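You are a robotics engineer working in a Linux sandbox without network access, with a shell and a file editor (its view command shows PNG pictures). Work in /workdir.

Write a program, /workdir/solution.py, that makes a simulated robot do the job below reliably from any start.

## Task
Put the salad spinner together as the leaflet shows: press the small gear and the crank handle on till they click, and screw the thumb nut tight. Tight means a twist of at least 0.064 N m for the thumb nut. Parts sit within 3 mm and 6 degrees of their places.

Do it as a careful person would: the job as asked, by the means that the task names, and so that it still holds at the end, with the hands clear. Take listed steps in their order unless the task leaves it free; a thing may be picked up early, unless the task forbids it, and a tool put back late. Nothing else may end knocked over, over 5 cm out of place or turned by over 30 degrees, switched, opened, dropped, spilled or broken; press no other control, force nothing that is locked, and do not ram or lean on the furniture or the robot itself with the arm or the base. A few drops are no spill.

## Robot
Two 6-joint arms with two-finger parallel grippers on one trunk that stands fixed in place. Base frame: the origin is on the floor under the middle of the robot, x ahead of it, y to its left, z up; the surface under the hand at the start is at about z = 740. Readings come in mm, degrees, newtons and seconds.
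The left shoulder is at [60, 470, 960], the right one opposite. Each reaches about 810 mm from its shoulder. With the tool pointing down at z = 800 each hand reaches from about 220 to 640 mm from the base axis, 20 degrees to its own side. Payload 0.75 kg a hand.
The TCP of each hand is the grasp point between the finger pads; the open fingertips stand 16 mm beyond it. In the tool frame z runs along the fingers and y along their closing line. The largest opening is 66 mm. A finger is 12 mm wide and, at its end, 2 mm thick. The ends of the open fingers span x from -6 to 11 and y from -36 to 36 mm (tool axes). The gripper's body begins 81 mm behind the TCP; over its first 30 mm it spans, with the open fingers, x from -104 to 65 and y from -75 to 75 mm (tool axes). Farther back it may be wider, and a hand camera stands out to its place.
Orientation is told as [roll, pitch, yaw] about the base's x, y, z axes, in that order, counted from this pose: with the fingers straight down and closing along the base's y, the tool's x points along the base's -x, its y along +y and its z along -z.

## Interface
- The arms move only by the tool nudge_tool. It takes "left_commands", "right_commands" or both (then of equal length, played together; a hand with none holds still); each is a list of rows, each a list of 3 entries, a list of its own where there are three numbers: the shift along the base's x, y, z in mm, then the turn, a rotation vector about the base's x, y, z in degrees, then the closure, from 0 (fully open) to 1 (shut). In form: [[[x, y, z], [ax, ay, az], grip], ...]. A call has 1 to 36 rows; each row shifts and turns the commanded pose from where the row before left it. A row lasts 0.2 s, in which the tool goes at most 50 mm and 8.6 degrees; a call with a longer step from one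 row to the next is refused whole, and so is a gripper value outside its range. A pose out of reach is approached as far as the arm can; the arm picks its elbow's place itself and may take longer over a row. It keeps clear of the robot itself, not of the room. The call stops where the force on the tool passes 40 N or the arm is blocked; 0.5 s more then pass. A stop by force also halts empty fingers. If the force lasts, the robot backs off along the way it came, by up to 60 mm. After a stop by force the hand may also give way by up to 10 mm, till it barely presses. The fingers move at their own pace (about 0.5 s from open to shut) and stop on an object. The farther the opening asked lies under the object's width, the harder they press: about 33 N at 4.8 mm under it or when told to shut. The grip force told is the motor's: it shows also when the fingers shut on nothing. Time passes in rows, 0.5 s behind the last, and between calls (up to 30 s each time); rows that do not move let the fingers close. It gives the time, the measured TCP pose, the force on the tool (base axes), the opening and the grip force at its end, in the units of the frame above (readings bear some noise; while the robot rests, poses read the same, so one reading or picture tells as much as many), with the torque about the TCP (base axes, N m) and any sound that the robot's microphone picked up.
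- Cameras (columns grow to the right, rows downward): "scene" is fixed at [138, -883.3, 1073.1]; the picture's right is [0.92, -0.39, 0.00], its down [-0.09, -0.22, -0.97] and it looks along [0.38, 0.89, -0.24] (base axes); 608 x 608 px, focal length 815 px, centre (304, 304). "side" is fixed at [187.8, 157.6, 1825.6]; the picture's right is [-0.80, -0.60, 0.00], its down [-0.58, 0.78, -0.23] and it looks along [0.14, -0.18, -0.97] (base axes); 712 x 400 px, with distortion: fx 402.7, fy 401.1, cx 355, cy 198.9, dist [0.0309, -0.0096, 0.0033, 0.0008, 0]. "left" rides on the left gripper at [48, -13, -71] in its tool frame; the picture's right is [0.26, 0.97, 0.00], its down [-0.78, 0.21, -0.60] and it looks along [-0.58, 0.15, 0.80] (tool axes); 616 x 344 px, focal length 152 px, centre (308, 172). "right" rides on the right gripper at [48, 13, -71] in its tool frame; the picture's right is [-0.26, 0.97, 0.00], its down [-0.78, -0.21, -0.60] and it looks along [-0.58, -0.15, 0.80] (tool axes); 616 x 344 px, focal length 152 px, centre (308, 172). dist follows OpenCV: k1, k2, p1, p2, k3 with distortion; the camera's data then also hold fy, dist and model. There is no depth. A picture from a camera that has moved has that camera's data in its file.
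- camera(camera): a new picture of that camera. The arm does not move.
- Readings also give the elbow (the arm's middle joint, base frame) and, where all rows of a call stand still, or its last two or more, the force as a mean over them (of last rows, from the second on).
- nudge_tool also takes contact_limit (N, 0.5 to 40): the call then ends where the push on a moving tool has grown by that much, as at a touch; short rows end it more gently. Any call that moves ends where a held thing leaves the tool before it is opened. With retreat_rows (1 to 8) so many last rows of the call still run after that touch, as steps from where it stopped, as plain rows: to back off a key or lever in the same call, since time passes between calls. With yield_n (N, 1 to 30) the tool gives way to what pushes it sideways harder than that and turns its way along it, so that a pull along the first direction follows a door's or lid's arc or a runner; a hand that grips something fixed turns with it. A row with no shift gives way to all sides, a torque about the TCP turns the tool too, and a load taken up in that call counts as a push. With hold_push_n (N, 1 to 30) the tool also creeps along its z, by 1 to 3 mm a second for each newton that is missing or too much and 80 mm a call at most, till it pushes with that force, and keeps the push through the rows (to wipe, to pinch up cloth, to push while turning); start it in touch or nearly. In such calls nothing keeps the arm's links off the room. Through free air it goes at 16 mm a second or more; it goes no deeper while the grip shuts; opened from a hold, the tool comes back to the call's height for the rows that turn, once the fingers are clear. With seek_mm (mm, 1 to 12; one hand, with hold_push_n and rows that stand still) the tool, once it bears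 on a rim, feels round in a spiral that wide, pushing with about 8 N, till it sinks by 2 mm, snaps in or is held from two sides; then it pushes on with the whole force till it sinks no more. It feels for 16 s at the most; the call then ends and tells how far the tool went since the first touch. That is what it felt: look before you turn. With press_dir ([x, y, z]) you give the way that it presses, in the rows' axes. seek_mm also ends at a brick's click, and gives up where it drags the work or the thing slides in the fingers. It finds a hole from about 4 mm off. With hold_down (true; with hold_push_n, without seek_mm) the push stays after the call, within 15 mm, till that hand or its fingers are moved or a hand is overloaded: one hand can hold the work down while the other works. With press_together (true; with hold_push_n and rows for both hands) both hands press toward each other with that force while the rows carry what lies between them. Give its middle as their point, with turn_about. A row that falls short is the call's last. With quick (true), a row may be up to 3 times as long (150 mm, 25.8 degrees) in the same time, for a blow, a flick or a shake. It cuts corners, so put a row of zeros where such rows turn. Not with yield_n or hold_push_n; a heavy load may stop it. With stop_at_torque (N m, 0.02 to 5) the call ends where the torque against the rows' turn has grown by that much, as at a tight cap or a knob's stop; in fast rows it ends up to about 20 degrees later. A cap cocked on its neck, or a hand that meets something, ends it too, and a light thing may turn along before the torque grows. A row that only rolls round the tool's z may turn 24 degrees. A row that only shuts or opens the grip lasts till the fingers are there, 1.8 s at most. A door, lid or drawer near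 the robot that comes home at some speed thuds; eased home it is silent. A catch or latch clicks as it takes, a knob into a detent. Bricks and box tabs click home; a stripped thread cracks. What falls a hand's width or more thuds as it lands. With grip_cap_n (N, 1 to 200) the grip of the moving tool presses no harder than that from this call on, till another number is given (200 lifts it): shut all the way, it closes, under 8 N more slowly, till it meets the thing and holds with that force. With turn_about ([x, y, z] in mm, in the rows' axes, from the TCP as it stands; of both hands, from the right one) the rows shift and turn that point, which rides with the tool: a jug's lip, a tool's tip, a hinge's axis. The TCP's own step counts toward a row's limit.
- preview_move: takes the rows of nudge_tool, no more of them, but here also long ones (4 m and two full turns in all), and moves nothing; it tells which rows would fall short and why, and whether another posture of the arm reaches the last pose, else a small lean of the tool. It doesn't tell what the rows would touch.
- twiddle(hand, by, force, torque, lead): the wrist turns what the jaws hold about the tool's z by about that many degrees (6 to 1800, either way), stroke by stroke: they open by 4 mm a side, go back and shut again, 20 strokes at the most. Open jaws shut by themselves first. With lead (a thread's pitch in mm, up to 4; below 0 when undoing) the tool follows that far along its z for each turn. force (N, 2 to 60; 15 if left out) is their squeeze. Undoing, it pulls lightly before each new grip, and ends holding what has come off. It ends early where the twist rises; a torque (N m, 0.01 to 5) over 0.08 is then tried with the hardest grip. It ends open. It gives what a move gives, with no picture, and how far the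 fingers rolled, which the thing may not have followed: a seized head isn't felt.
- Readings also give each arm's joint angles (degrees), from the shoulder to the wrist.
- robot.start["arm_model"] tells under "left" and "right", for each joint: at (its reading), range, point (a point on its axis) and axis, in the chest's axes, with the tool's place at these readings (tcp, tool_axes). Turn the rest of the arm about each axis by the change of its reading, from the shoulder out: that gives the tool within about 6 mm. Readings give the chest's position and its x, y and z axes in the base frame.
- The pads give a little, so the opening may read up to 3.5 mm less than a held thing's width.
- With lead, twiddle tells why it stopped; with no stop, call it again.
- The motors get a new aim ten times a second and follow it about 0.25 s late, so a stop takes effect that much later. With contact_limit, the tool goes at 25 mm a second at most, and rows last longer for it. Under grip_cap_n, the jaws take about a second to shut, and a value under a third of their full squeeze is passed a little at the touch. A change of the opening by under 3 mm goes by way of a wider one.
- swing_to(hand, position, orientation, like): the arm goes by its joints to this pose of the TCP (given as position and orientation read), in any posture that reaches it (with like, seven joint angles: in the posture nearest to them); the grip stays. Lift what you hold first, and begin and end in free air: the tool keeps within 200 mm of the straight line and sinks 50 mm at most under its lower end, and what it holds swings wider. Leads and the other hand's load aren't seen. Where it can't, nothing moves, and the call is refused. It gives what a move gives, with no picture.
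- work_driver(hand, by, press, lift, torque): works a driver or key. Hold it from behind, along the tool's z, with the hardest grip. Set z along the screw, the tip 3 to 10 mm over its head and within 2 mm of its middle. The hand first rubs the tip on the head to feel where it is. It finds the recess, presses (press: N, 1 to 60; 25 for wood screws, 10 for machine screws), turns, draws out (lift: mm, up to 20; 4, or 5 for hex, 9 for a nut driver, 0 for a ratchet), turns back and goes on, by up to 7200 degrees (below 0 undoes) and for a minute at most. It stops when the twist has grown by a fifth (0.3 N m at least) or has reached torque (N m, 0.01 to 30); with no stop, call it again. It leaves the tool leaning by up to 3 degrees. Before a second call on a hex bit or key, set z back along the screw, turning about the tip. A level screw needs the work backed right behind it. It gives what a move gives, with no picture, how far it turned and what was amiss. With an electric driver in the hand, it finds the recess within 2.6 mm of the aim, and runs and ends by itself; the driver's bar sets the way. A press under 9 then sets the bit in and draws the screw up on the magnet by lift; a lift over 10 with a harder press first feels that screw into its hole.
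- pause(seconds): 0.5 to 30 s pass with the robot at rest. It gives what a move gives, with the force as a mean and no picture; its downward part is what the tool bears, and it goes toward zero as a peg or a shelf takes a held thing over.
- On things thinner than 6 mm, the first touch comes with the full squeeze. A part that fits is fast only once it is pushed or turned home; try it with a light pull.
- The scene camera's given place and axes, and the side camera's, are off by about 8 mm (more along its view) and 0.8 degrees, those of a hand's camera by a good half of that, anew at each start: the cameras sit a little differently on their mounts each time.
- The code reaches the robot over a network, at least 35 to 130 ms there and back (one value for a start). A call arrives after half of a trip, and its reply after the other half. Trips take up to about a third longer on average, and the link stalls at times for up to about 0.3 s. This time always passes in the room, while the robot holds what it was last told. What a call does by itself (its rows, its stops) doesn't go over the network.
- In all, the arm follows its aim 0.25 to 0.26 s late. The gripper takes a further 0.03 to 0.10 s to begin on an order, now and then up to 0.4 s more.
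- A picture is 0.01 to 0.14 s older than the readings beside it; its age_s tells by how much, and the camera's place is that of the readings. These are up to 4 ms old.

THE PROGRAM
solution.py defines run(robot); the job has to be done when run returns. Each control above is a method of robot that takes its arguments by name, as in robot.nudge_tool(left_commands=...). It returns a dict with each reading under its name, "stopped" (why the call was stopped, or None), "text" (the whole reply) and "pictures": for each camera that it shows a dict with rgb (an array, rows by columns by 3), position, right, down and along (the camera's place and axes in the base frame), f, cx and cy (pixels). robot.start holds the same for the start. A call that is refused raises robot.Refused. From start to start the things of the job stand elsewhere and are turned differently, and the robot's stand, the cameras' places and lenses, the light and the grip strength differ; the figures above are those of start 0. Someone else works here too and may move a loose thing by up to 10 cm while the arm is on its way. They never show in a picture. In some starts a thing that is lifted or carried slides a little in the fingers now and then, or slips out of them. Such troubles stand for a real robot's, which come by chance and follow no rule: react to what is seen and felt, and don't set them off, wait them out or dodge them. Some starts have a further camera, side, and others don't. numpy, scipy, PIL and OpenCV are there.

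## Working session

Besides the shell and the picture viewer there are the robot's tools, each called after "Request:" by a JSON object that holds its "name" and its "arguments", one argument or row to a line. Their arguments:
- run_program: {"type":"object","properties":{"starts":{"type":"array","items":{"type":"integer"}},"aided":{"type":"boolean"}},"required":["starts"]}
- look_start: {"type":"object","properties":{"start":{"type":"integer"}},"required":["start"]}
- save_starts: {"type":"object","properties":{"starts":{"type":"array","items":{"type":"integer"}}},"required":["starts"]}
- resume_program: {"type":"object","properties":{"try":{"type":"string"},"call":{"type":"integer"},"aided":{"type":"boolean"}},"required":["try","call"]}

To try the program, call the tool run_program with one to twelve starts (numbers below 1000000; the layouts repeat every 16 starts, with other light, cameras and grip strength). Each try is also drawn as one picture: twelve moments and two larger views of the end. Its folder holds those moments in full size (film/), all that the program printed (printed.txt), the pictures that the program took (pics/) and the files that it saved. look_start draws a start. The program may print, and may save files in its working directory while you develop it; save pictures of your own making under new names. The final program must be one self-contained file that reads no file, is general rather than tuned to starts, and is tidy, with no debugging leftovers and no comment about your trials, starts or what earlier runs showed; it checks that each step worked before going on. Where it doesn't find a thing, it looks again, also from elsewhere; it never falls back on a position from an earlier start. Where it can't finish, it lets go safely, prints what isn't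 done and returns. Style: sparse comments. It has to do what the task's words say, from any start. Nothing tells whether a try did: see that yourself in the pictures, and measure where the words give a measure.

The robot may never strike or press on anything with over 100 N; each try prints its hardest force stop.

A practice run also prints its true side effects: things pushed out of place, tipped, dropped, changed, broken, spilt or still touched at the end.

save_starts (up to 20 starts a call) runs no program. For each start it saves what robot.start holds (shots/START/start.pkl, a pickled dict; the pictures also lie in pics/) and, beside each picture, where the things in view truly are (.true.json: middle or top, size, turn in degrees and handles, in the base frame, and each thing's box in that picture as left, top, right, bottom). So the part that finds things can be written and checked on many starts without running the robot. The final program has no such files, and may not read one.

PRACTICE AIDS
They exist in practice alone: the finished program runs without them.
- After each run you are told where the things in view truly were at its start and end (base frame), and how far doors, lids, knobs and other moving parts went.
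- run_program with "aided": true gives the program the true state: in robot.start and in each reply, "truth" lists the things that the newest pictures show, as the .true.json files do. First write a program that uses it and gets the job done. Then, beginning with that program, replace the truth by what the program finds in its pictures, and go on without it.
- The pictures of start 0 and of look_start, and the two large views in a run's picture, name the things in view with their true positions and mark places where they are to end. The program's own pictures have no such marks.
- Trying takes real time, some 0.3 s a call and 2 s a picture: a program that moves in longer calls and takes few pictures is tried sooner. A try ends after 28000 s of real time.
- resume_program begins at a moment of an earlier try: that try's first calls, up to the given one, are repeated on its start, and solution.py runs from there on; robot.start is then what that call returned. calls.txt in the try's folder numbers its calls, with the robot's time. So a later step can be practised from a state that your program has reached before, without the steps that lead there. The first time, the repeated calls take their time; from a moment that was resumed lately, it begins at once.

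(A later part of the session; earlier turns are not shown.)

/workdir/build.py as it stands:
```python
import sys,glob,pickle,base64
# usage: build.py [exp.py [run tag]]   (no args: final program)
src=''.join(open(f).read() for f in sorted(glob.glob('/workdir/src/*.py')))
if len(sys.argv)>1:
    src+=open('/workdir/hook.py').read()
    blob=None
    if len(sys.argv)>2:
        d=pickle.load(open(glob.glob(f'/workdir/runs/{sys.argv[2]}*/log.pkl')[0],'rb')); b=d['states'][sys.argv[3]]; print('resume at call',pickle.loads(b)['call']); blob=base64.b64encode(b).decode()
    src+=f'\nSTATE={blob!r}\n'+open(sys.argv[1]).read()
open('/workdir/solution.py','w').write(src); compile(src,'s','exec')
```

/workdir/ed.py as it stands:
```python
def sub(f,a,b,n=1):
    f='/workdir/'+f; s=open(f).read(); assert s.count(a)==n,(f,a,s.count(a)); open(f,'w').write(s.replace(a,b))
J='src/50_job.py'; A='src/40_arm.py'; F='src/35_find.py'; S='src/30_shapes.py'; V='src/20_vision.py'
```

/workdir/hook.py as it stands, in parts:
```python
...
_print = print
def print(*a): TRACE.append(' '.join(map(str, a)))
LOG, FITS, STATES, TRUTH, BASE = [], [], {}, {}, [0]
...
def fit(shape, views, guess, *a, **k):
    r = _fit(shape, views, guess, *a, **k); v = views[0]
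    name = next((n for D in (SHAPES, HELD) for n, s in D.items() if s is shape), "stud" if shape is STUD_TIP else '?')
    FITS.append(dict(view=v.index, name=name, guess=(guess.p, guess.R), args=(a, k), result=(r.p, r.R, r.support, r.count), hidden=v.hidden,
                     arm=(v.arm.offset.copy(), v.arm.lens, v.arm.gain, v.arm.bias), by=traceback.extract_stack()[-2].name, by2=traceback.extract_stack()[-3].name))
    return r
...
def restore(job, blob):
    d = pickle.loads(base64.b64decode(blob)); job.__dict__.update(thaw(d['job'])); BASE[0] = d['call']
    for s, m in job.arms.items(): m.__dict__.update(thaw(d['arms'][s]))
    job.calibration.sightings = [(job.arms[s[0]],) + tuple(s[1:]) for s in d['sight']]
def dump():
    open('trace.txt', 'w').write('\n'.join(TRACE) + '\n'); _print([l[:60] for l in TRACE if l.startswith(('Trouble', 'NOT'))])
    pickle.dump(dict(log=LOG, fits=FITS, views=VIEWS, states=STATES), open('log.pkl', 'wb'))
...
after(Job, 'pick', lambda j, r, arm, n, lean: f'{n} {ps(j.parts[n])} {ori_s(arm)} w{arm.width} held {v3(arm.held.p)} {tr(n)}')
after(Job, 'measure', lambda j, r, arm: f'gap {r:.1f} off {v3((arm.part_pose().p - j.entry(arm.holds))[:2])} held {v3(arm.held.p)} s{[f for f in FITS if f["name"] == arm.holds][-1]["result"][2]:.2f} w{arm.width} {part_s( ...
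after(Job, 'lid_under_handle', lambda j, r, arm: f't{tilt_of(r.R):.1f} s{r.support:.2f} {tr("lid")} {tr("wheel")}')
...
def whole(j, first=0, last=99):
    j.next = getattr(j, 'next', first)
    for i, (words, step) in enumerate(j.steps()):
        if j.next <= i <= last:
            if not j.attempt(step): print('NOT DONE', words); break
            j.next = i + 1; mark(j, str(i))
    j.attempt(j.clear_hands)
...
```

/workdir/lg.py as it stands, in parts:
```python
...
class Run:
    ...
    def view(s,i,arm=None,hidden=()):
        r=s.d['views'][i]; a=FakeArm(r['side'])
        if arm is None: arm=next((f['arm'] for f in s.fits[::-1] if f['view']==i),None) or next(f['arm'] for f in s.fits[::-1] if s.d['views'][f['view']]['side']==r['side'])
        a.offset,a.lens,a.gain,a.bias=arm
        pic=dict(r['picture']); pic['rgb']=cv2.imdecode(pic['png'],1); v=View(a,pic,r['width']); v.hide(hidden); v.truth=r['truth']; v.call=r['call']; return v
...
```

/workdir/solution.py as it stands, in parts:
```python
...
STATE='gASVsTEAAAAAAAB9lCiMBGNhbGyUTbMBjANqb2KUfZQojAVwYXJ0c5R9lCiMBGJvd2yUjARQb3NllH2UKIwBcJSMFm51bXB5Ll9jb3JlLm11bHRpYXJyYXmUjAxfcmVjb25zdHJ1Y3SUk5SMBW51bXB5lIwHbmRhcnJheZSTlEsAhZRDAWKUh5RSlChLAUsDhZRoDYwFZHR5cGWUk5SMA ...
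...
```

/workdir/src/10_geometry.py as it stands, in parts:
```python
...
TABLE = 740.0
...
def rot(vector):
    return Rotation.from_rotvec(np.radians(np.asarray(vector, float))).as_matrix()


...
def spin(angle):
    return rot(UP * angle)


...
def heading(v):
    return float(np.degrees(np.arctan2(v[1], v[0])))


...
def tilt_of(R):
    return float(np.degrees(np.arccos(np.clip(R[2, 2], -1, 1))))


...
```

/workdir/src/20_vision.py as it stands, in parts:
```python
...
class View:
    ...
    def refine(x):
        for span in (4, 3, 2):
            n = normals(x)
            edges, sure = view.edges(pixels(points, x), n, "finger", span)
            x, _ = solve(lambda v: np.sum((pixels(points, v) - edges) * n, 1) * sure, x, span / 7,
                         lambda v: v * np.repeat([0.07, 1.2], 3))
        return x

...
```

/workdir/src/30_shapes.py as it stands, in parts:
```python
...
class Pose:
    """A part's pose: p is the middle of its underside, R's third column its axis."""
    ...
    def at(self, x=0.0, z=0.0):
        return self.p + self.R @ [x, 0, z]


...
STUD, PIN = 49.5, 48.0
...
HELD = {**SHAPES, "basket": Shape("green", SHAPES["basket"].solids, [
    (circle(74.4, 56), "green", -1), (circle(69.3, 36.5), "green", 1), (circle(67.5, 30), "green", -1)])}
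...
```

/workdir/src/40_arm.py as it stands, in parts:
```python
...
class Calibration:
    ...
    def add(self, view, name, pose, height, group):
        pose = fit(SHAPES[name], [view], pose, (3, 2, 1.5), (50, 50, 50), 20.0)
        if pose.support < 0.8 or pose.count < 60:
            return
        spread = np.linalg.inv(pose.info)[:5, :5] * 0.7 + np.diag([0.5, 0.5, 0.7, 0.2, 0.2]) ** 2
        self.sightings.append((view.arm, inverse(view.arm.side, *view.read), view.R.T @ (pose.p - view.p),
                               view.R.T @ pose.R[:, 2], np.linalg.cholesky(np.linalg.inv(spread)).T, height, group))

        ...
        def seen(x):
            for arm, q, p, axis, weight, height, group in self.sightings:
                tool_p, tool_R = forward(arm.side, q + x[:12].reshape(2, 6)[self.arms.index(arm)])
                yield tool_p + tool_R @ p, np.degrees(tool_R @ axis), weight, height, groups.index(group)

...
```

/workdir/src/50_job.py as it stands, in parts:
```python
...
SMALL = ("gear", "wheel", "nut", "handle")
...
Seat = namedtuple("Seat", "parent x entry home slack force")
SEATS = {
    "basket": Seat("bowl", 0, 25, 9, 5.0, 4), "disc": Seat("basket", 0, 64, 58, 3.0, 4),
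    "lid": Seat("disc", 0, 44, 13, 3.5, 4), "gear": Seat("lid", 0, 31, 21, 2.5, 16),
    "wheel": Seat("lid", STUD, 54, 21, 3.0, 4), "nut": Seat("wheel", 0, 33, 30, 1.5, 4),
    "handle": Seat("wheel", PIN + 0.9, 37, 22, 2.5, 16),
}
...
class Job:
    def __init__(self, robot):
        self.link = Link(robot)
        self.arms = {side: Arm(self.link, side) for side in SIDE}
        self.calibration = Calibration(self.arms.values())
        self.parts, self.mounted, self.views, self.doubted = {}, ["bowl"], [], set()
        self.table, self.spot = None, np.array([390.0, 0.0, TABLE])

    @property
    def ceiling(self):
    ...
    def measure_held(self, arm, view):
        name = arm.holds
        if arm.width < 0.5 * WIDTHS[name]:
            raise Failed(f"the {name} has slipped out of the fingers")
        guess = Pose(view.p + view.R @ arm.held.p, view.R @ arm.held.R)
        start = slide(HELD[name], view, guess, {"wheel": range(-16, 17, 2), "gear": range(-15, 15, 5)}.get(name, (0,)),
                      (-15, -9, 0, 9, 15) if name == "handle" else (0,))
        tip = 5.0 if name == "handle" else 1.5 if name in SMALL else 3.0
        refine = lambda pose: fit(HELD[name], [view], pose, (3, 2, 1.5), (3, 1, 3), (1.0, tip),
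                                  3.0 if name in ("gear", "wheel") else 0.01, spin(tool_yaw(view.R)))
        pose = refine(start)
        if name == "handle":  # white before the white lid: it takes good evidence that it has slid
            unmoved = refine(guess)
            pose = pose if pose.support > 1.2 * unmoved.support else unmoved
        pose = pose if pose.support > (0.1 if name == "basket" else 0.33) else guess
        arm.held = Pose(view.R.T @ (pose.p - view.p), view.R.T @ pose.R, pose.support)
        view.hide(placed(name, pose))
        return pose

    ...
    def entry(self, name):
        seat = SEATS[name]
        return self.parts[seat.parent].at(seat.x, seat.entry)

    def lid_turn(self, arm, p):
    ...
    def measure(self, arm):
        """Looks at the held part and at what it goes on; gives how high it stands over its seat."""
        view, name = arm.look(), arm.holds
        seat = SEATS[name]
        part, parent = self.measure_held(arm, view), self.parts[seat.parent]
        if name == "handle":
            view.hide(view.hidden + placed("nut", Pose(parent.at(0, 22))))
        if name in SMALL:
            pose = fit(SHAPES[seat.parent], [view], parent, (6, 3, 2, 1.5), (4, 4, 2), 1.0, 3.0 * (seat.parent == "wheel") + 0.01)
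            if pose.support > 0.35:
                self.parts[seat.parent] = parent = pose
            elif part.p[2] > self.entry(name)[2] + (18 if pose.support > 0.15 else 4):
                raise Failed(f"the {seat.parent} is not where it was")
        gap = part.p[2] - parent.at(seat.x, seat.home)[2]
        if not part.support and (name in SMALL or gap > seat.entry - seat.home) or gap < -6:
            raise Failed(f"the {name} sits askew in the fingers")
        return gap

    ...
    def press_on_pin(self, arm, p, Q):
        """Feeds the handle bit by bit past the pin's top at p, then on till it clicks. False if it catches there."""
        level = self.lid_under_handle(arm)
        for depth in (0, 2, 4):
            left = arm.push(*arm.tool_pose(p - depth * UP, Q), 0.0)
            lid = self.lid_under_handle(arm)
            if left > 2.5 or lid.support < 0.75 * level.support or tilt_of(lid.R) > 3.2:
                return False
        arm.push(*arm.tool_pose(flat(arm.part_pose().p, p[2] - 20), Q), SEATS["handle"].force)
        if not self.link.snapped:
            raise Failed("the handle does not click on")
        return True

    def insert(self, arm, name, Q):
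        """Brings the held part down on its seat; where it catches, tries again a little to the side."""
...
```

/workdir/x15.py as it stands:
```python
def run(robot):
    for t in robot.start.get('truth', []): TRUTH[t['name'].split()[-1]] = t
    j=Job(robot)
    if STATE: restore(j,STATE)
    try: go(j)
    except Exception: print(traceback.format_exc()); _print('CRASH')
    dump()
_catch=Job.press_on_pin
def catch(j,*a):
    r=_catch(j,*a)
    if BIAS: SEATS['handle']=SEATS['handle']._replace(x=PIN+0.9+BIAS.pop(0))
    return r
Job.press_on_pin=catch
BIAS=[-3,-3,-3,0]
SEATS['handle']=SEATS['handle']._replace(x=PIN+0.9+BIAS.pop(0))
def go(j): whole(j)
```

Request:
{"name": "resume_program", "arguments": {
  "try": "038_start64",
  "call": 435,
  "aided": true
}}

```text
start 64: the program ran to its end; ended at 751 s after 185 calls; force stops 0; side effects: none; picture: runs/041_start64/film.png
truly, at the start (base frame, mm): spinner bowl middle [516.0, -26.0, 783.0], turned 6.0 degrees; spinner basket middle [367.0, 336.0, 776.0], turned -89.0 degrees; drive disc middle [521.0, 232.0, 766.0], turned -89.0 degrees; spinner lid middle [497.0, -257.0, 771.0], turned -91.0 degrees; crank wheel middle [304.0, -365.0, 762.0], turned 93.0 degrees; small gear middle [381.0, 18.0, 747.0], turned -8.0 degrees; thumb nut middle [266.0, 21.0, 747.0], turned -18.0 degrees; crank handle middle [389.0, -103.0, 755.0], turned -173.0 degrees; black parts tray middle [434.0, -301.0, 746.0], turned -91.0 degrees; grey parts tray middle [443.0, 286.0, 746.0], turned -89.0 degrees
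truly, at the end (base frame, mm): spinner bowl middle [383.0, -9.0, 783.0], turned -2.0 degrees; spinner basket middle [382.0, -10.0, 781.0], turned -131.0 degrees; drive disc middle [382.0, -10.0, 829.0], turned -129.0 degrees; spinner lid middle [383.0, -10.0, 847.0], turned -137.0 degrees; crank wheel middle [339.0, -51.0, 859.0], turned -135.0 degrees; small gear middle [382.0, -10.0, 849.0], turned 22.0 degrees; thumb nut middle [346.0, -44.0, 870.0], turned -40.0 degrees; crank handle middle [312.0, -78.0, 878.0], turned -167.0 degrees; black parts tray middle [434.0, -301.0, 746.0], turned -91.0 degrees; grey parts tray middle [443.0, 286.0, 746.0], turned -89.0 degrees; green napkin middle [447.0, -636.0, 758.0]
['Trouble: the handle does not click on.', 'Trouble: the handle has fallen over.']
```

```bash
cd /workdir; cut -c1-230 runs/041_start64/trace.txt
```

```text
 437 inspect: wheel (340.1,-39.7,839.2 y-140 t0.1 s0.71/151) T(337,-52 z841 y-141 t0)
 446 pick: handle (565.3,-408.2,745.2 y-0 t0.1 s0.98/48) r lean0 q6 1 str514 w22.3 held 4.0,0.0,27.0 T(567,-414 z770 y145 t1)
 449 measure: gap 40.1 off -1.9,-0.8 held 4.2,0.2,26.3 s0.94 w22.3 (302.6,-70.1,900.9 y51 t0.6) T(307,-73 z899 y-163 t1) F-1 on (339.9,-39.8,839.2 y-140 t0.4 s0.77/48)
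 453 measure: gap 23.0 off -0.5,0.9 held 4.4,0.3,25.8 s0.89 w22.3 (303.4,-69.0,883.8 y51 t0.3) T(308,-72 z880 y-163 t1) F3 on (339.6,-40.1,839.2 y-140 t1.1 s0.74/40)
 456 dip: (304.6,-69.4,878.1 y52 t0.5) T(309,-72 z875 y-163 t1) F10
 457 lid_under_handle: t0.5 s0.91 T(382,-12 z819 y-138 t1) T(336,-52 z838 y-141 t3)
 460 push: 0.0 (303.6,-69.3,875.8 y52 t0.1) T(308,-73 z872 y-163 t7) F7
 461 lid_under_handle: t5.2 s0.83 T(381,-13 z818 y-138 t5) T(334,-53 z836 y-141 t7)
 461 press_on_pin: False
 463 measure: gap 33.2 off -2.3,-2.6 held 6.7,0.5,25.0 s0.92 w22.3 (301.9,-72.5,893.3 y52 t5.3) T(308,-74 z888 y-164 t7) F-5 on (339.8,-39.5,839.7 y-139 t1.6 s0.88/45)
 466 measure: gap 21.9 off -0.3,-0.7 held 6.8,0.4,25.3 s0.97 w22.3 (304.0,-70.3,882.0 y52 t1.1) T(309,-73 z879 y-163 t2) F2 on (340.3,-39.1,840.1 y-140 t2.0 s0.92/59)
 471 dip: (304.6,-69.4,878.2 y51 t1.0) T(310,-72 z875 y-163 t2) F8
 472 lid_under_handle: t0.4 s0.85 T(381,-11 z819 y-137 t0) T(336,-52 z839 y-140 t2)
 474 push: 0.0 (301.8,-68.4,871.1 y51 t0.4) T(306,-72 z864 y-166 t22) F4
 475 lid_under_handle: t3.0 s0.54 T(377,-14 z816 y-137 t11) T(331,-56 z833 y-140 t13)
 475 press_on_pin: False
 477 measure: gap 30.4 off -4.6,-4.7 held 12.5,0.6,21.9 s0.47 w22.2 (299.3,-74.0,890.5 y51 t8.0) T(307,-73 z880 y-166 t23) F-4 on (340.0,-39.0,840.1 y-140 t1.8 s0.84/48)
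 480 measure: gap 21.3 off -0.9,-0.6 held 12.6,0.6,22.4 s0.83 w22.2 (302.8,-70.4,881.4 y52 t1.9) T(310,-71 z874 y-164 t15) F2 on (340.0,-39.4,840.5 y-140 t2.4 s0.84/62)
 483 dip: (304.0,-69.9,877.7 y52 t1.8) T(311,-70 z870 y-164 t15) F8
 484 lid_under_handle: t1.1 s0.47 T(381,-11 z819 y-137 t0) T(336,-51 z839 y-140 t2)
 486 push: 0.0 (302.6,-70.7,869.7 y51 t0.7) T(308,-72 z860 y-170 t35) F4
 487 lid_under_handle: t6.9 s0.34 T(378,-13 z818 y-137 t9) T(333,-55 z834 y-140 t11)
 487 press_on_pin: False
 489 measure: gap 24.8 off 0.1,-0.5 held 13.8,0.4,23.0 s0.59 w22.3 (302.9,-74.2,884.7 y51 t0.6) T(309,-75 z876 y-170 t36) F-5 on (340.2,-39.5,840.9 y-137 t2.9 s0.78/56)
 490 measure: gap 24.1 off 0.4,-0.3 held 13.8,0.4,23.5 s0.55 w22.3 (303.0,-74.1,884.2 y51 t0.5) T(309,-75 z876 y-170 t36) F-5 on (340.2,-39.4,841.7 y-137 t3.4 s0.86/61)
 492 dip: (304.9,-70.8,876.6 y51 t0.7) T(311,-72 z869 y-170 t36) F5
 493 lid_under_handle: t0.5 s0.58 T(381,-11 z819 y-137 t0) T(336,-52 z839 y-138 t2)
 495 push: 0.0 (306.1,-71.4,870.5 y51 t0.3) T(312,-72 z863 y-170 t35) F1
 496 lid_under_handle: t0.3 s0.47 T(381,-11 z819 y-137 t1) T(336,-53 z839 y-138 t2)
 497 push: 0.0 (306.4,-71.1,870.8 y51 t0.4) T(312,-72 z863 y-170 t35) F-0
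 498 lid_under_handle: t0.3 s0.68 T(381,-11 z820 y-137 t0) T(336,-52 z839 y-137 t2)
 499 push: 0.0 (306.7,-71.0,870.9 y51 t0.3) T(313,-72 z863 y-170 t35) F-0
 500 lid_under_handle: t0.3 s0.70 T(381,-11 z820 y-137 t0) T(336,-52 z839 y-137 t2)
 507 push: 16 (307.6,-70.3,856.4 y52 t0.2) T(312,-72 z851 y173 t65) F2
Trouble: the handle does not click on.
 508 free_place: 556.0,-404.0,744.0
 518 push: 0.0 (558.2,-405.2,743.7 y0 t0.5) T(560,-410 z737 y121 t65) F1
 523 inspect: wheel (340.4,-39.4,839.2 y-134 t0.0 s0.70/148) T(337,-52 z841 y-134 t0)
 532 pick: handle (545.7,-403.4,754.0 y-85 t83.0 s1.00/55) r lean0 q6 3 str518 w22.2 held 24.7,-0.0,10.2 T(564,-406 z763 y101 t83)
Trouble: the handle has fallen over.
 533 free_place: 492.0,-388.0,744.0
 543 push: 0.0 (494.0,-387.5,754.4 y11 t82.9) T(492,-376 z737 y-164 t83) F-1
 553 pick: handle (493.2,-385.4,754.3 y11 t83.0 s0.94/51) r lean35 q6 -50 str465 w21.8 held 19.8,0.0,23.1 T(492,-377 z762 y-163 t83)
 553 free_place: 492.0,-388.0,744.0
   [123] right hand out of reach, approached as far as the arm can: row 4 (row 4: joint 4, 6 at its end (1 is at the shoulder); short by 11.0 mm and 3.0 degrees)
   [125] right hand out of reach, approached as far as the arm can: row 1 (row 1: joint 4, 6 at its end (1 is at the shoulder); short by 11.0 mm and 4.0 degrees)
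   [127] right hand out of reach, approached as far as the arm can: row 1 (row 1: joint 4, 6 at its end (1 is at the shoulder); short by 12.0 mm and 4.0 degrees)
   [129] right hand out of reach, approached as far as the arm can: row 1 (row 1: joint 4, 6 at its end (1 is at the shoulder); short by 5.0 mm and 4.0 degrees)
 565 push: 0.0 (496.0,-385.4,751.2 y-79 t4.3) T(498,-389 z751 y147 t4) F-3
 570 inspect: wheel (339.9,-39.5,839.2 y-134 t0.1 s0.75/160) T(337,-52 z841 y-134 t0)
 579 pick: handle (495.9,-385.8,746.0 y0 t0.1 s1.00/46) r lean0 q6 1 str449 w22.5 held 3.3,-0.0,28.0 T(498,-389 z770 y146 t1)
 582 measure: gap 40.1 off -2.4,0.1 held 3.3,0.4,27.0 s0.91 w22.5 (304.3,-74.7,901.1 y47 t0.4) T(310,-77 z898 y-167 t1) F-1 on (340.4,-39.4,839.3 y-134 t0.1 s0.92/46)
 585 measure: gap 24.1 off 1.2,1.1 held 3.4,0.6,26.5 s0.91 w22.5 (306.5,-75.1,884.6 y47 t0.1) T(312,-78 z881 y-167 t0) F2 on (338.3,-39.9,839.0 y-132 t0.2 s0.55/22)
 586 dip: (305.4,-77.3,872.9 y47 t1.1) T(311,-80 z869 y-167 t2) F3
 587 lid_under_handle: t0.1 s0.82 T(382,-10 z820 y-137 t0) T(338,-52 z840 y-134 t1)
 588 push: 0.0 (305.1,-77.3,872.7 y47 t1.1) T(311,-80 z869 y-167 t2) F-0
 589 lid_under_handle: t0.2 s0.83 T(382,-10 z820 y-137 t0) T(337,-52 z840 y-134 t1)
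 590 push: 0.0 (305.1,-77.3,872.6 y47 t1.1) T(311,-80 z869 y-167 t2) F-1
 591 lid_under_handle: t0.3 s0.82 T(382,-10 z820 y-137 t0) T(337,-52 z840 y-134 t1)
 593 push: 0.0 (305.3,-78.2,866.2 y47 t0.6) T(311,-81 z862 y-167 t1) F1
 594 lid_under_handle: t1.4 s0.57 T(381,-11 z820 y-137 t0) T(337,-53 z839 y-133 t2)
 594 press_on_pin: False
 596 measure: gap 24.8 off -0.6,-2.5 held 3.4,0.5,26.8 s0.76 w22.5 (305.0,-79.7,885.3 y47 t1.1) T(310,-82 z882 y-167 t1) F-5 on (338.4,-40.8,838.9 y-132 t0.2 s0.50/9)
 599 measure: gap 22.0 off 0.0,-0.5 held 3.3,0.5,27.0 s0.86 w22.5 (305.7,-77.9,882.5 y47 t0.3) T(311,-81 z879 y-167 t0) F2 on (338.5,-40.7,838.8 y-132 t0.4 s0.46/12)
 601 dip: (305.8,-76.9,877.6 y47 t0.2) T(311,-80 z875 y-167 t0) F10
 602 lid_under_handle: t0.1 s0.85 T(381,-11 z819 y-137 t0) T(337,-53 z839 y-134 t2)
 604 push: 0.0 (305.1,-77.8,870.6 y47 t0.5) T(310,-81 z867 y-167 t3) F0
 605 lid_under_handle: t0.4 s0.80 T(381,-11 z820 y-137 t0) T(337,-53 z840 y-134 t1)
 606 push: 0.0 (305.1,-77.6,870.5 y47 t0.5) T(310,-80 z867 y-167 t3) F1
 607 lid_under_handle: t0.4 s0.77 T(381,-11 z820 y-137 t0) T(337,-53 z839 y-134 t1)
 608 push: 0.0 (305.1,-77.3,870.4 y47 t0.4) T(310,-80 z867 y-167 t3) F2
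 609 lid_under_handle: t0.3 s0.78 T(381,-11 z820 y-137 t0) T(337,-53 z840 y-134 t1)
   [175] heard: snap
 613 push: 16 (306.4,-75.8,864.4 y47 t0.3) T(311,-79 z861 y-167 t1) F4
 613 press_on_pin: True
 618 seated: True (308.6,-72.1,862.5 y-0 t0.0 s0.61/28) rel 2.8,5.1,1.9 T(312,-78 z863 y-167 t0)
== 10 at call 618 clock 747.4 pics 41 cpu 14 wall 297
```

```bash
cd /workdir; cat > t53.py <<'E'
from lg import *
import os
def tool_yaw(R): return heading(R[:, 1]) - 90
ims=[]
for tag in ('041_start64','040_start64','039_start64'):
    r=Run(tag); seen=set()
    for f in r.fits:
        if f['name']=='handle' and f['by']=='<lambda>' and f['view'] not in seen:
            seen.add(f['view']); v=r.view(f['view'],f['arm']); T=v.truth; B=spin(tool_yaw(v.R))
            if T['handle']['tilt']>70 or (tag[:3]=='039' and T['handle']['tilt']<5): continue
            g=Pose(v.p+v.R@[3.2,0,26.5]); piv=g.at(0,22); res=[]
            for a in range(-24,61,8):
                Tm=rot(v.R[:,1]*a)
                h=fit(HELD['handle'],[v],Pose(piv+Tm@(g.p-piv),Tm),(3,2,1.5),(2,1,2),(1.0,4.0),0.01,B)
                res.append((h.support,a,h))
            s,a,h=max(res,key=lambda c:c[0]-0.002*abs(c[1]))
            print(tag,v.call,'T',T['handle']['tilt'],'old t%.0f s%.2f'%(tilt_of(f['result'][1]),f['result'][2]),'new a%d t%.0f s%.2f'%(a,tilt_of(h.R),s),v.R.T@(h.p-v.p),' '.join('%.2f'%c[0] for c in res))
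E
python3 t53.py
```

```text
041_start64 14 T 1 old t1 s0.94 new a0 t1 s0.94 [ 4.19  0.21 26.32] 0.59 0.44 0.52 0.94 0.94 0.41 0.41 0.31 0.26 0.13 0.11
041_start64 18 T 1 old t0 s0.89 new a0 t0 s0.91 [ 4.2   0.25 26.26] 0.55 0.47 0.52 0.91 0.83 0.42 0.40 0.31 0.21 0.18 0.13
041_start64 28 T 7 old t3 s0.86 new a8 t7 s0.89 [ 6.62  0.32 26.06] 0.57 0.45 0.52 0.66 0.89 0.84 0.41 0.40 0.30 0.14 0.17
041_start64 31 T 2 old t1 s0.97 new a0 t2 s0.97 [ 6.45  0.29 26.07] 0.57 0.52 0.47 0.97 0.92 0.95 0.42 0.38 0.29 0.17 0.29
041_start64 42 T 23 old t8 s0.83 new a24 t23 s0.88 [13.12  0.35 24.81] 0.23 0.39 0.42 0.44 0.51 0.83 0.88 0.81 0.73 0.49 0.50
041_start64 45 T 15 old t2 s0.83 new a32 t31 s0.60 [15.19  0.52 22.32] 0.00 0.00 0.00 0.00 0.11 0.28 0.31 0.60 0.33 0.17 0.17
041_start64 54 T 36 old t0 s0.56 new a40 t40 s0.31 [17.02  0.44 18.23] 0.00 0.00 0.00 0.03 0.03 0.08 0.15 0.26 0.31 0.30 0.21
041_start64 55 T 36 old t0 s0.52 new a40 t40 s0.31 [17.02  0.44 18.23] 0.00 0.00 0.00 0.03 0.03 0.08 0.15 0.24 0.31 0.30 0.21
041_start64 76 T 65 old t3 s0.45 new a32 t29 s0.71 [16.6  -0.93 20.35] 0.03 0.03 0.03 0.03 0.08 0.06 0.24 0.71 0.48 0.28 0.18
041_start64 122 T 1 old t1 s0.73 new a0 t0 s0.11 [ 3.33  0.11 26.68] 0.14 0.10 0.11 0.11 0.03 0.03 0.03 0.00 0.06 0.10 0.10
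041_start64 147 T 1 old t1 s0.91 new a0 t0 s0.91 [ 3.36  0.44 26.69] 0.57 0.43 0.73 0.91 0.91 0.44 0.30 0.32 0.22 0.24 0.23
041_start64 150 T 0 old t0 s0.91 new a0 t0 s0.86 [ 3.41  0.47 26.56] 0.57 0.49 0.56 0.86 0.86 0.42 0.37 0.34 0.30 0.16 0.25
041_start64 161 T 1 old t4 s0.69 new a0 t1 s0.72 [ 3.39  0.31 26.87] 0.48 0.33 0.50 0.72 0.56 0.34 0.35 0.35 0.30 0.11 0.25
041_start64 164 T 0 old t0 s0.86 new a0 t1 s0.83 [ 3.3   0.41 27.16] 0.53 0.43 0.50 0.83 0.77 0.32 0.40 0.39 0.22 0.25 0.30
040_start64 14 T 0 old t1 s0.88 new a0 t0 s0.88 [ 1.94  0.37 25.98] 0.50 0.47 0.88 0.88 0.49 0.41 0.34 0.20 0.11 0.13 0.13
040_start64 18 T 0 old t1 s0.97 new a-8 t2 s0.97 [ 1.77  0.35 25.42] 0.59 0.52 0.97 0.94 0.47 0.41 0.38 0.14 0.10 0.12 0.11
040_start64 36 T 56 old t10 s0.57 new a56 t58 s0.86 [18.25  0.78 18.48] 0.24 0.19 0.38 0.36 0.58 0.62 0.54 0.57 0.59 0.64 0.86
040_start64 82 T 1 old t1 s0.70 new a-16 t16 s0.13 [-2.16 -0.56 29.75] 0.10 0.13 0.08 0.06 0.06 0.03 0.06 0.00 0.03 0.06 0.09
040_start64 110 T 0 old t1 s0.94 new a0 t1 s0.94 [ 3.17  0.29 26.2 ] 0.57 0.47 0.69 0.94 0.91 0.45 0.38 0.29 0.14 0.09 0.09
040_start64 114 T 1 old t1 s0.97 new a0 t1 s0.97 [ 3.05  0.24 26.3 ] 0.57 0.50 0.97 0.97 0.91 0.45 0.38 0.34 0.14 0.13 0.13
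040_start64 124 T 44 old t12 s0.71 new a48 t48 s0.86 [17.55  0.42 19.65] 0.41 0.14 0.28 0.32 0.35 0.59 0.71 0.80 0.81 0.86 0.61
040_start64 133 T 47 old t8 s0.50 new a48 t47 s0.91 [19.19 -0.79 16.19] 0.03 0.09 0.06 0.09 0.06 0.38 0.62 0.72 0.87 0.91 0.84
039_start64 28 T 6 old t3 s0.82 new a0 t4 s0.83 [ 4.22  0.58 25.43] 0.53 0.47 0.53 0.83 0.78 0.41 0.42 0.37 0.12 0.09 0.15
039_start64 30 T 7 old t1 s0.82 new a8 t7 s0.89 [ 4.28  0.48 26.17] 0.53 0.52 0.52 0.86 0.89 0.39 0.37 0.35 0.07 0.05 0.09
039_start64 92 T 5 old t2 s0.74 new a8 t6 s0.76 [ 4.31  0.31 26.64] 0.55 0.52 0.55 0.73 0.76 0.41 0.46 0.44 0.28 0.27 0.28
039_start64 165 T 5 old t1 s0.83 new a0 t4 s0.92 [ 5.62  0.53 26.03] 0.55 0.53 0.48 0.92 0.86 0.66 0.44 0.35 0.24 0.10 0.14
039_start64 167 T 5 old t1 s0.91 new a0 t4 s0.97 [ 5.7   0.62 26.02] 0.55 0.52 0.48 0.97 0.97 0.89 0.41 0.40 0.35 0.15 0.24
039_start64 170 T 5 old t1 s0.92 new a8 t7 s0.94 [ 5.93  0.52 26.62] 0.55 0.52 0.45 0.92 0.94 0.95 0.38 0.30 0.17 0.15 0.09
039_start64 174 T 7 old t3 s0.76 new a8 t7 s0.89 [ 6.03  0.45 26.18] 0.57 0.52 0.45 0.86 0.89 0.84 0.41 0.28 0.29 0.38 0.39
039_start64 177 T 6 old t1 s0.83 new a0 t4 s0.86 [ 5.6   0.55 25.92] 0.55 0.53 0.48 0.86 0.86 0.61 0.40 0.33 0.29 0.35 0.37
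039_start64 179 T 6 old t3 s0.92 new a8 t7 s0.92 [ 5.86  0.53 26.48] 0.57 0.53 0.48 0.89 0.92 0.87 0.42 0.38 0.32 0.12 0.17
```

```bash
cd /workdir; cat > /tmp/e.py <<'E'
import sys; sys.path.insert(0,'/workdir')
from ed import *
sub(J,'for depth in (0, 2, 4):','for depth in (0, 4):')
sub(J,'''        if name == "handle":  # white before the white lid: it takes good evidence that it has slid
            unmoved = refine(guess)
            pose = pose if pose.support > 1.2 * unmoved.support else unmoved
''','''        if name == "handle":  # it pivots on its knob; white before the white lid, a slide takes good evidence
            knob = guess.at(0, 22)
            tipped = [(abs(a), refine(Pose(knob + T @ (guess.p - knob), T @ guess.R)))
                      for a in range(-16, 49, 8) for T in [rot(a * view.R[:, 1])]]
            pivoted = max(tipped, key=lambda c: c[1].support - 0.004 * c[0])[1]
            pose = pose if pose.support > 1.2 * pivoted.support else pivoted
''')
E
python3 /tmp/e.py; python3 build.py x15.py 038_start64 9
```

```text
resume at call 435
```

Request:
{"name": "resume_program", "arguments": {
  "try": "038_start64",
  "call": 435,
  "aided": true
}}

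```text
start 64: the program ran to its end; ended at 618 s after 69 calls; force stops 0; side effects: none; picture: runs/042_start64/film.png
truly, at the start (base frame, mm): spinner bowl middle [516.0, -26.0, 783.0], turned 6.0 degrees; spinner basket middle [367.0, 336.0, 776.0], turned -89.0 degrees; drive disc middle [521.0, 232.0, 766.0], turned -89.0 degrees; spinner lid middle [497.0, -257.0, 771.0], turned -91.0 degrees; crank wheel middle [304.0, -365.0, 762.0], turned 93.0 degrees; small gear middle [381.0, 18.0, 747.0], turned -8.0 degrees; thumb nut middle [266.0, 21.0, 747.0], turned -18.0 degrees; crank handle middle [389.0, -103.0, 755.0], turned -173.0 degrees; black parts tray middle [434.0, -301.0, 746.0], turned -91.0 degrees; grey parts tray middle [443.0, 286.0, 746.0], turned -89.0 degrees
truly, at the end (base frame, mm): spinner bowl middle [383.0, -9.0, 783.0], turned -2.0 degrees; spinner basket middle [382.0, -10.0, 781.0], turned -131.0 degrees; drive disc middle [382.0, -11.0, 829.0], turned -129.0 degrees; spinner lid middle [383.0, -10.0, 847.0], turned -137.0 degrees; crank wheel middle [338.0, -50.0, 859.0], turned -142.0 degrees; small gear middle [382.0, -11.0, 849.0], turned 35.0 degrees; thumb nut middle [345.0, -44.0, 870.0], turned -40.0 degrees; crank handle middle [307.0, -73.0, 878.0], turned -162.0 degrees; black parts tray middle [433.0, -301.0, 746.0], turned -91.0 degrees; grey parts tray middle [443.0, 286.0, 746.0], turned -89.0 degrees; green napkin middle [447.0, -636.0, 758.0]
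[]
```

```bash
cd /workdir; cut -c1-230 runs/042_start64/trace.txt
```

```text
 437 inspect: wheel (340.0,-39.7,839.1 y-140 t0.2 s0.71/151) T(337,-52 z841 y-141 t0)
 446 pick: handle (565.3,-408.1,745.3 y-0 t0.2 s0.98/47) r lean0 q6 1 str513 w22.3 held 0.6,0.0,26.4 T(569,-412 z771 y145 t0)
 449 measure: gap 40.3 off -1.7,-1.3 held 1.5,0.3,25.9 s0.10 w22.3 (303.2,-70.1,901.2 y52 t0.6) T(308,-73 z899 y-163 t1) F-1 on (340.4,-39.5,839.3 y-141 t0.3 s0.79/45)
 453 measure: gap 23.2 off -0.5,1.1 held 1.7,0.5,24.7 s0.12 w22.3 (303.6,-68.8,883.8 y51 t1.2) T(309,-72 z881 y-163 t0) F2 on (339.7,-40.1,839.5 y-140 t0.9 s0.71/37)
 458 dip: (303.4,-69.1,879.2 y51 t1.2) T(308,-72 z876 y-163 t1) F7
 459 lid_under_handle: t0.4 s0.91 T(382,-12 z819 y-138 t0) T(336,-52 z839 y-141 t2)
 461 push: 0.0 (302.8,-70.0,878.5 y52 t0.0) T(308,-73 z875 y-163 t2) F3
 462 lid_under_handle: t1.7 s0.87 T(382,-12 z819 y-138 t2) T(336,-52 z838 y-141 t4)
 462 press_on_pin: False
 464 measure: gap 35.6 off -2.1,-2.2 held 1.9,0.7,23.8 s0.15 w22.3 (301.6,-72.1,896.0 y52 t0.7) T(307,-74 z891 y-163 t2) F-4 on (339.4,-39.7,839.8 y-140 t1.4 s0.83/39)
 467 measure: gap 23.0 off 0.9,-0.6 held 2.1,0.7,24.1 s0.16 w22.3 (304.5,-70.7,883.7 y51 t1.7) T(310,-73 z879 y-163 t3) F3 on (339.6,-39.7,839.9 y-140 t1.8 s0.84/37)
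 471 dip: (304.2,-69.3,879.3 y51 t1.5) T(310,-72 z875 y-164 t3) F9
 472 lid_under_handle: t0.1 s0.84 T(381,-11 z819 y-137 t0) T(336,-52 z839 y-140 t2)
 474 push: 0.0 (299.3,-72.1,865.1 y52 t1.5) T(303,-76 z856 y-169 t36) F7
 475 lid_under_handle: t2.7 s0.36 T(373,-19 z816 y-138 t19) T(328,-60 z829 y-141 t21)
 475 press_on_pin: False
 477 measure: gap 22.3 off -7.5,-11.5 held 11.0,0.6,23.7 s0.49 w22.2 (295.4,-81.9,882.5 y51 t27.9) T(304,-78 z872 y-169 t37) F-4 on (338.7,-39.9,839.7 y-139 t1.8 s0.78/7)
 478 measure: gap 22.4 off -7.6,-11.6 held 11.0,0.6,24.0 s0.58 w22.2 (295.4,-82.0,882.2 y51 t30.0) T(304,-78 z872 y-169 t37) F-4 on (338.7,-39.9,839.7 y-139 t1.8 s0.75/6)
 484 dip: (302.1,-72.2,873.1 y51 t27.9) T(310,-69 z863 y-169 t35) F3
 485 lid_under_handle: t0.7 s0.94 T(381,-11 z820 y-137 t0) T(336,-52 z839 y-141 t2)
 486 push: 0.0 (301.7,-72.6,872.8 y51 t28.1) T(310,-70 z863 y-169 t35) F-1
 487 lid_under_handle: t0.5 s0.93 T(381,-11 z819 y-137 t0) T(336,-52 z839 y-141 t2)
 488 push: 0.0 (301.9,-72.6,873.0 y51 t28.0) T(310,-70 z863 y-169 t35) F-2
 489 lid_under_handle: t0.4 s0.94 T(381,-11 z820 y-137 t0) T(336,-52 z839 y-141 t2)
   [62] heard: snap
 497 push: 16 (301.7,-71.7,861.7 y52 t0.5) T(307,-74 z861 y-162 t1) F-0
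 497 press_on_pin: True
 502 seated: True (304.1,-67.6,862.3 y-0 t0.0 s0.66/29) rel 3.1,4.5,2.1 T(307,-73 z863 y-162 t0)
== 10 at call 502 clock 614.5 pics 16 cpu 7 wall 146
```

```bash
cd /workdir; for d in runs/034* runs/036_start44 runs/038*; do echo $d; awk '/pick: handle/{f=1} f&&/measure|dip|push:/{print}' $d/trace.txt | tail -5 | grep -B1 -A1 dip | sed 's/ on (.*//; s/ held [^ ]* s[^ ]* w[^ ]*//' | cut -c1-140; done
```

```text
runs/034_start33
 370 measure: gap 22.4 off 0.7,-0.3 (310.0,-75.6,885.8 y58 t0.2) T(310,-73 z882 y38 t0) F2
 373 dip: (308.0,-74.4,878.3 y58 t0.7) T(308,-72 z875 y37 t0) F7
 377 push: 0.0 (308.9,-74.6,865.0 y58 t0.4) T(309,-72 z861 y38 t4) F6
runs/034_start35
 392 measure: gap 23.3 off 1.4,0.6 (351.3,-38.0,885.4 y37 t0.5) T(351,-37 z884 y116 t1) F2
 394 dip: (350.5,-38.0,876.5 y36 t1.0) T(350,-37 z875 y115 t1) F4
 398 push: 0.0 (349.1,-39.2,862.7 y36 t0.4) T(349,-38 z861 y115 t1) F5
runs/034_start36
 407 measure: gap 23.3 off 0.3,0.7 (307.3,-84.6,886.1 y21 t0.1) T(306,-81 z882 y-70 t1) F3
 408 dip: (306.1,-85.5,878.9 y21 t0.7) T(305,-82 z875 y-70 t1) F8
 412 push: 0.0 (307.4,-84.1,865.6 y21 t0.4) T(306,-81 z861 y-70 t4) F9
runs/034_start37
 379 measure: gap 24.2 off -0.2,0.2 (347.3,-76.5,885.9 y-31 t0.1) T(335,-73 z883 y149 t1) F3
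 383 dip: (347.2,-76.2,870.6 y-31 t1.2) T(335,-73 z868 y149 t1) F-0
 387 push: 0.0 (348.9,-76.2,864.3 y-30 t0.4) T(337,-73 z862 y149 t1) F-1
runs/034_start38
runs/034_start39
 381 measure: gap 20.2 off -0.3,-0.1 (328.9,5.7,883.3 y37 t1.3) T(333,11 z877 y110 t6) F-0
 383 dip: (328.8,5.2,875.2 y36 t1.8) T(333,11 z869 y110 t6) F0
 386 push: 0.0 (329.2,6.4,866.9 y37 t0.2) T(333,12 z861 y110 t4) F-0
runs/034_start40
 370 measure: gap 24.0 off -1.5,-1.9 (338.4,-73.0,883.6 y41 t2.6) T(351,-80 z882 y-134 t4) F3
 372 dip: (339.9,-71.2,875.5 y41 t2.6) T(353,-78 z874 y-134 t4) F8
 376 push: 0.0 (339.7,-71.4,862.7 y41 t0.4) T(353,-78 z861 y-134 t1) F1
runs/034_start41
 378 measure: gap 20.5 off -0.3,-0.0 (332.0,-53.9,881.9 y70 t0.8) T(336,-48 z877 y-125 t3) F2
 384 dip: (333.3,-53.7,878.8 y70 t0.8) T(338,-48 z874 y-126 t5) F8
 388 push: 0.0 (333.6,-54.0,869.5 y70 t0.6) T(337,-49 z863 y-126 t12) F2
runs/034_start42
 407 measure: gap 24.6 off 0.6,0.5 (324.3,-62.9,885.5 y17 t0.3) T(315,-66 z883 y46 t0) F2
 408 dip: (323.1,-65.3,872.7 y17 t1.0) T(314,-68 z870 y46 t1) F2
 412 push: 0.0 (324.1,-65.2,863.9 y16 t0.2) T(315,-69 z861 y45 t1) F5
runs/034_start43
 369 measure: gap 22.9 off 1.7,-0.4 (284.8,-90.2,885.2 y21 t0.2) T(286,-86 z881 y-130 t2) F2
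 373 dip: (282.5,-89.2,877.3 y21 t1.2) T(284,-85 z873 y-130 t3) F7
 377 push: 0.0 (283.3,-88.1,865.0 y21 t0.4) T(284,-84 z861 y-129 t1) F4
runs/034_start56
 400 measure: gap 23.3 off -0.1,1.4 (349.3,-63.9,884.6 y41 t2.6) T(361,-72 z884 y-134 t1) F-1
 405 dip: (349.7,-65.9,875.7 y41 t3.4) T(362,-74 z876 y-133 t0) F1
 408 push: 0.0 (350.5,-65.5,861.1 y41 t0.2) T(362,-74 z861 y-134 t2) F4
runs/034_start58
 428 measure: gap 22.8 off -0.3,0.1 (330.2,-56.2,883.1 y17 t0.3) T(320,-57 z880 y-7 t0) F2
 430 dip: (329.9,-55.7,877.3 y17 t0.5) T(320,-56 z875 y-7 t0) F11
 434 push: 0.0 (329.3,-54.0,864.4 y17 t0.4) T(319,-56 z861 y-7 t4) F8
runs/036_start44
 918 measure: gap 23.7 off -0.3,0.7 (266.4,-152.1,883.8 y34 t2.4) T(268,-153 z881 y-28 t0) F3
 920 dip: (265.9,-152.4,873.6 y34 t1.4) T(267,-153 z871 y-28 t3) F1
 924 push: 0.0 (266.2,-152.7,863.1 y34 t0.3) T(268,-153 z861 y-28 t1) F6
runs/038_start57
 421 measure: gap 24.7 off -0.6,-0.3 (341.6,-58.0,887.2 y70 t0.4) T(342,-53 z885 y-126 t0) F2
 425 dip: (342.2,-58.5,875.3 y70 t1.1) T(343,-53 z873 y-126 t1) F2
 430 push: 0.0 (343.7,-56.9,864.7 y70 t0.2) T(345,-52 z862 y-126 t1) F-3
runs/038_start60
 400 measure: gap 24.1 off 0.2,1.2 (311.1,-70.3,883.9 y13 t0.3) T(312,-71 z884 y-154 t0) F3
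 401 dip: (309.9,-72.2,874.6 y13 t1.2) T(310,-73 z874 y-154 t1) F10
 405 push: 0.0 (310.2,-71.8,861.1 y13 t0.3) T(310,-73 z861 y-154 t1) F7
runs/038_start64
 462 measure: gap 20.6 off -1.3,-0.1 (298.0,-65.0,883.0 y52 t0.5) T(303,-68 z877 y-163 t3) F1
 464 dip: (298.9,-64.1,879.2 y52 t0.5) T(304,-66 z875 y-163 t3) F9
 472 push: 0.0 (299.9,-64.0,854.1 y52 t0.3) T(303,-70 z850 y165 t74) F4
```

```bash
cd /workdir; cat > /tmp/e.py <<'E'
import sys; sys.path.insert(0,'/workdir')
from ed import *
sub(J,'Seat("wheel", PIN + 0.9, 37','Seat("wheel", PIN, 37')
sub(J,'''        self.table, self.spot = None, np.array([390.0, 0.0, TABLE])
''','''        self.table, self.spot = None, np.array([390.0, 0.0, TABLE])
        self.beyond_pin = 1.2  # the handle's push tips the pin outward
''')
sub(J,'''        return self.parts[seat.parent].at(seat.x, seat.entry)
''','''        return self.parts[seat.parent].at(seat.x + self.beyond_pin * (name == "handle"), seat.entry)
''')
sub(J,'''            if left > 2.5 or lid.support < 0.75 * level.support or tilt_of(lid.R) > 3.2:
                return False
''','''            tips = lid.support < 0.75 * level.support or tilt_of(lid.R) > 3.2
            if tips or left > 2.5:
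                self.beyond_pin = min(self.beyond_pin + 1.2 * tips, 3.6)
                return False
''')
sub(J,'''        if not part.support and (name in SMALL or gap > seat.entry - seat.home) or gap < -6:
''','''        unseen = not part.support and (name in SMALL or gap > seat.entry - seat.home)
        if unseen or gap < -6 or name == "handle" and tilt_of(part.R) > 14:
''')
sub('hook.py','''s{[f for f in FITS if f["name"] == arm.holds][-1]["result"][2]:.2f}''','''s{arm.held.support:.2f}''')
E
python3 /tmp/e.py; cat > x15.py <<'E'
SEATS['handle']=SEATS['handle']._replace(x=PIN-4.4)
def go(j): whole(j)
def run(robot):
    for t in robot.start.get('truth', []): TRUTH[t['name'].split()[-1]] = t
    j=Job(robot)
    if STATE: restore(j,STATE)
    try: go(j)
    except Exception: print(traceback.format_exc()); _print('CRASH')
    dump()
E
python3 build.py x15.py 038_start64 9
```

```text
resume at call 435
```

Request:
{"name": "resume_program", "arguments": {
  "try": "038_start64",
  "call": 435,
  "aided": true
}}

```text
start 64: the program ran to its end; ended at 621 s after 73 calls; force stops 0; side effects: none; picture: runs/043_start64/film.png
truly, at the start (base frame, mm): spinner bowl middle [516.0, -26.0, 783.0], turned 6.0 degrees; spinner basket middle [367.0, 336.0, 776.0], turned -89.0 degrees; drive disc middle [521.0, 232.0, 766.0], turned -89.0 degrees; spinner lid middle [497.0, -257.0, 771.0], turned -91.0 degrees; crank wheel middle [304.0, -365.0, 762.0], turned 93.0 degrees; small gear middle [381.0, 18.0, 747.0], turned -8.0 degrees; thumb nut middle [266.0, 21.0, 747.0], turned -18.0 degrees; crank handle middle [389.0, -103.0, 755.0], turned -173.0 degrees; black parts tray middle [434.0, -301.0, 746.0], turned -91.0 degrees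; grey parts tray middle [443.0, 286.0, 746.0], turned -89.0 degrees
truly, at the end (base frame, mm): spinner bowl middle [383.0, -9.0, 783.0], turned -2.0 degrees; spinner basket middle [383.0, -9.0, 781.0], turned -131.0 degrees; drive disc middle [384.0, -9.0, 829.0], turned -129.0 degrees; spinner lid middle [384.0, -8.0, 847.0], turned -138.0 degrees; crank wheel middle [339.0, -47.0, 859.0], turned -143.0 degrees; small gear middle [384.0, -9.0, 849.0], turned 35.0 degrees; thumb nut middle [347.0, -42.0, 870.0], turned -40.0 degrees; crank handle middle [309.0, -71.0, 878.0], turned -163.0 degrees; black parts tray middle [433.0, -301.0, 746.0], turned -91.0 degrees; grey parts tray middle [443.0, 286.0, 746.0], turned -89.0 degrees; green napkin middle [447.0, -636.0, 758.0]
[]
```

```bash
cd /workdir; cut -c1-230 runs/043_start64/trace.txt; python3 build.py x9.py
```

```text
 437 inspect: wheel (340.0,-39.7,839.1 y-140 t0.2 s0.71/151) T(337,-52 z841 y-141 t0)
 446 pick: handle (565.2,-408.2,745.4 y-0 t0.1 s0.96/47) r lean0 q6 1 str514 w22.4 held 3.0,0.0,26.6 T(568,-412 z770 y146 t0)
 449 measure: gap 40.2 off -1.5,-1.3 held 3.4,0.3,26.4 s0.91 w22.4 (304.3,-69.5,900.8 y51 t0.7) T(309,-72 z899 y-163 t0) F-2 on (340.4,-39.4,839.2 y-140 t0.5 s0.83/52)
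 453 measure: gap 22.0 off 1.4,-1.0 held 3.5,0.4,26.0 s1.00 w22.4 (305.8,-70.1,882.8 y51 t0.1) T(311,-73 z880 y-163 t1) F2 on (339.0,-39.9,839.5 y-140 t0.9 s0.70/37)
 461 dip: (305.1,-67.4,878.7 y51 t0.5) T(310,-70 z876 y-163 t1) F9
 462 lid_under_handle: t0.9 s0.91 T(382,-11 z819 y-138 t0) T(337,-52 z839 y-141 t2)
 464 push: 0.0 (304.5,-67.6,878.1 y51 t0.3) T(309,-71 z875 y-163 t1) F6
 465 lid_under_handle: t1.7 s0.87 T(382,-12 z819 y-138 t2) T(336,-52 z838 y-141 t4)
 467 push: 0.0 (304.7,-67.0,877.3 y51 t0.5) T(309,-70 z875 y-163 t1) F5
 468 lid_under_handle: t2.7 s0.83 T(381,-12 z819 y-138 t2) T(336,-52 z838 y-142 t5)
 468 press_on_pin: False
 470 measure: gap 34.0 off -0.4,0.7 held 4.4,0.4,25.8 s1.00 w22.4 (304.2,-68.0,894.1 y51 t1.9) T(309,-70 z891 y-163 t2) F-4 on (339.7,-39.4,839.5 y-140 t1.4 s0.79/52)
 473 measure: gap 22.7 off -1.6,-0.4 held 4.4,0.5,25.8 s0.97 w22.4 (303.6,-68.7,883.2 y51 t0.1) T(308,-72 z880 y-163 t1) F3 on (340.4,-39.1,839.2 y-140 t1.5 s0.80/48)
 476 dip: (305.6,-67.2,877.8 y52 t0.4) T(310,-70 z875 y-163 t1) F11
 477 lid_under_handle: t0.8 s0.90 T(381,-11 z819 y-138 t1) T(336,-52 z838 y-141 t3)
 479 push: 0.0 (304.7,-66.0,876.3 y52 t0.1) T(310,-69 z871 y-163 t10) F0
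 480 lid_under_handle: t4.7 s0.90 T(380,-12 z818 y-138 t4) T(334,-53 z837 y-141 t6)
 480 press_on_pin: False
 482 measure: gap 34.1 off 0.4,1.6 held 7.5,0.6,24.4 s0.81 w22.4 (304.0,-67.7,893.5 y52 t5.9) T(310,-68 z887 y-163 t10) F-4 on (340.1,-39.2,839.4 y-141 t1.9 s0.78/57)
 485 measure: gap 21.6 off -0.7,-1.8 held 7.5,0.7,24.9 s1.00 w22.4 (303.5,-71.0,881.4 y51 t1.9) T(309,-73 z877 y-164 t4) F4 on (340.6,-39.0,839.6 y-140 t2.2 s0.73/48)
 492 dip: (303.6,-69.7,872.6 y51 t2.1) T(309,-72 z869 y-164 t5) F3
 493 lid_under_handle: t3.5 s0.31 T(384,-8 z820 y-138 t0) T(339,-48 z840 y-141 t1)
 494 push: 0.0 (303.0,-69.8,872.3 y51 t2.1) T(309,-71 z868 y-164 t5) F0
 495 lid_under_handle: t2.9 s0.34 T(384,-8 z820 y-138 t0) T(339,-48 z840 y-142 t0)
   [62] heard: snap
 497 push: 0.0 (302.8,-70.0,865.0 y52 t0.7) T(309,-72 z862 y-163 t1) F-1
 498 lid_under_handle: t2.9 s0.37 T(384,-8 z820 y-138 t0) T(339,-49 z840 y-142 t0)
 501 push: 16 (302.3,-69.4,863.8 y52 t0.1) T(308,-71 z861 y-163 t2) F4
 501 press_on_pin: True
 506 seated: True (305.4,-64.3,861.7 y-0 t0.0 s0.56/25) rel -1.1,3.1,1.8 T(309,-71 z863 y-163 t0)
== 10 at call 506 clock 617.7 pics 17 cpu 8 wall 129
```

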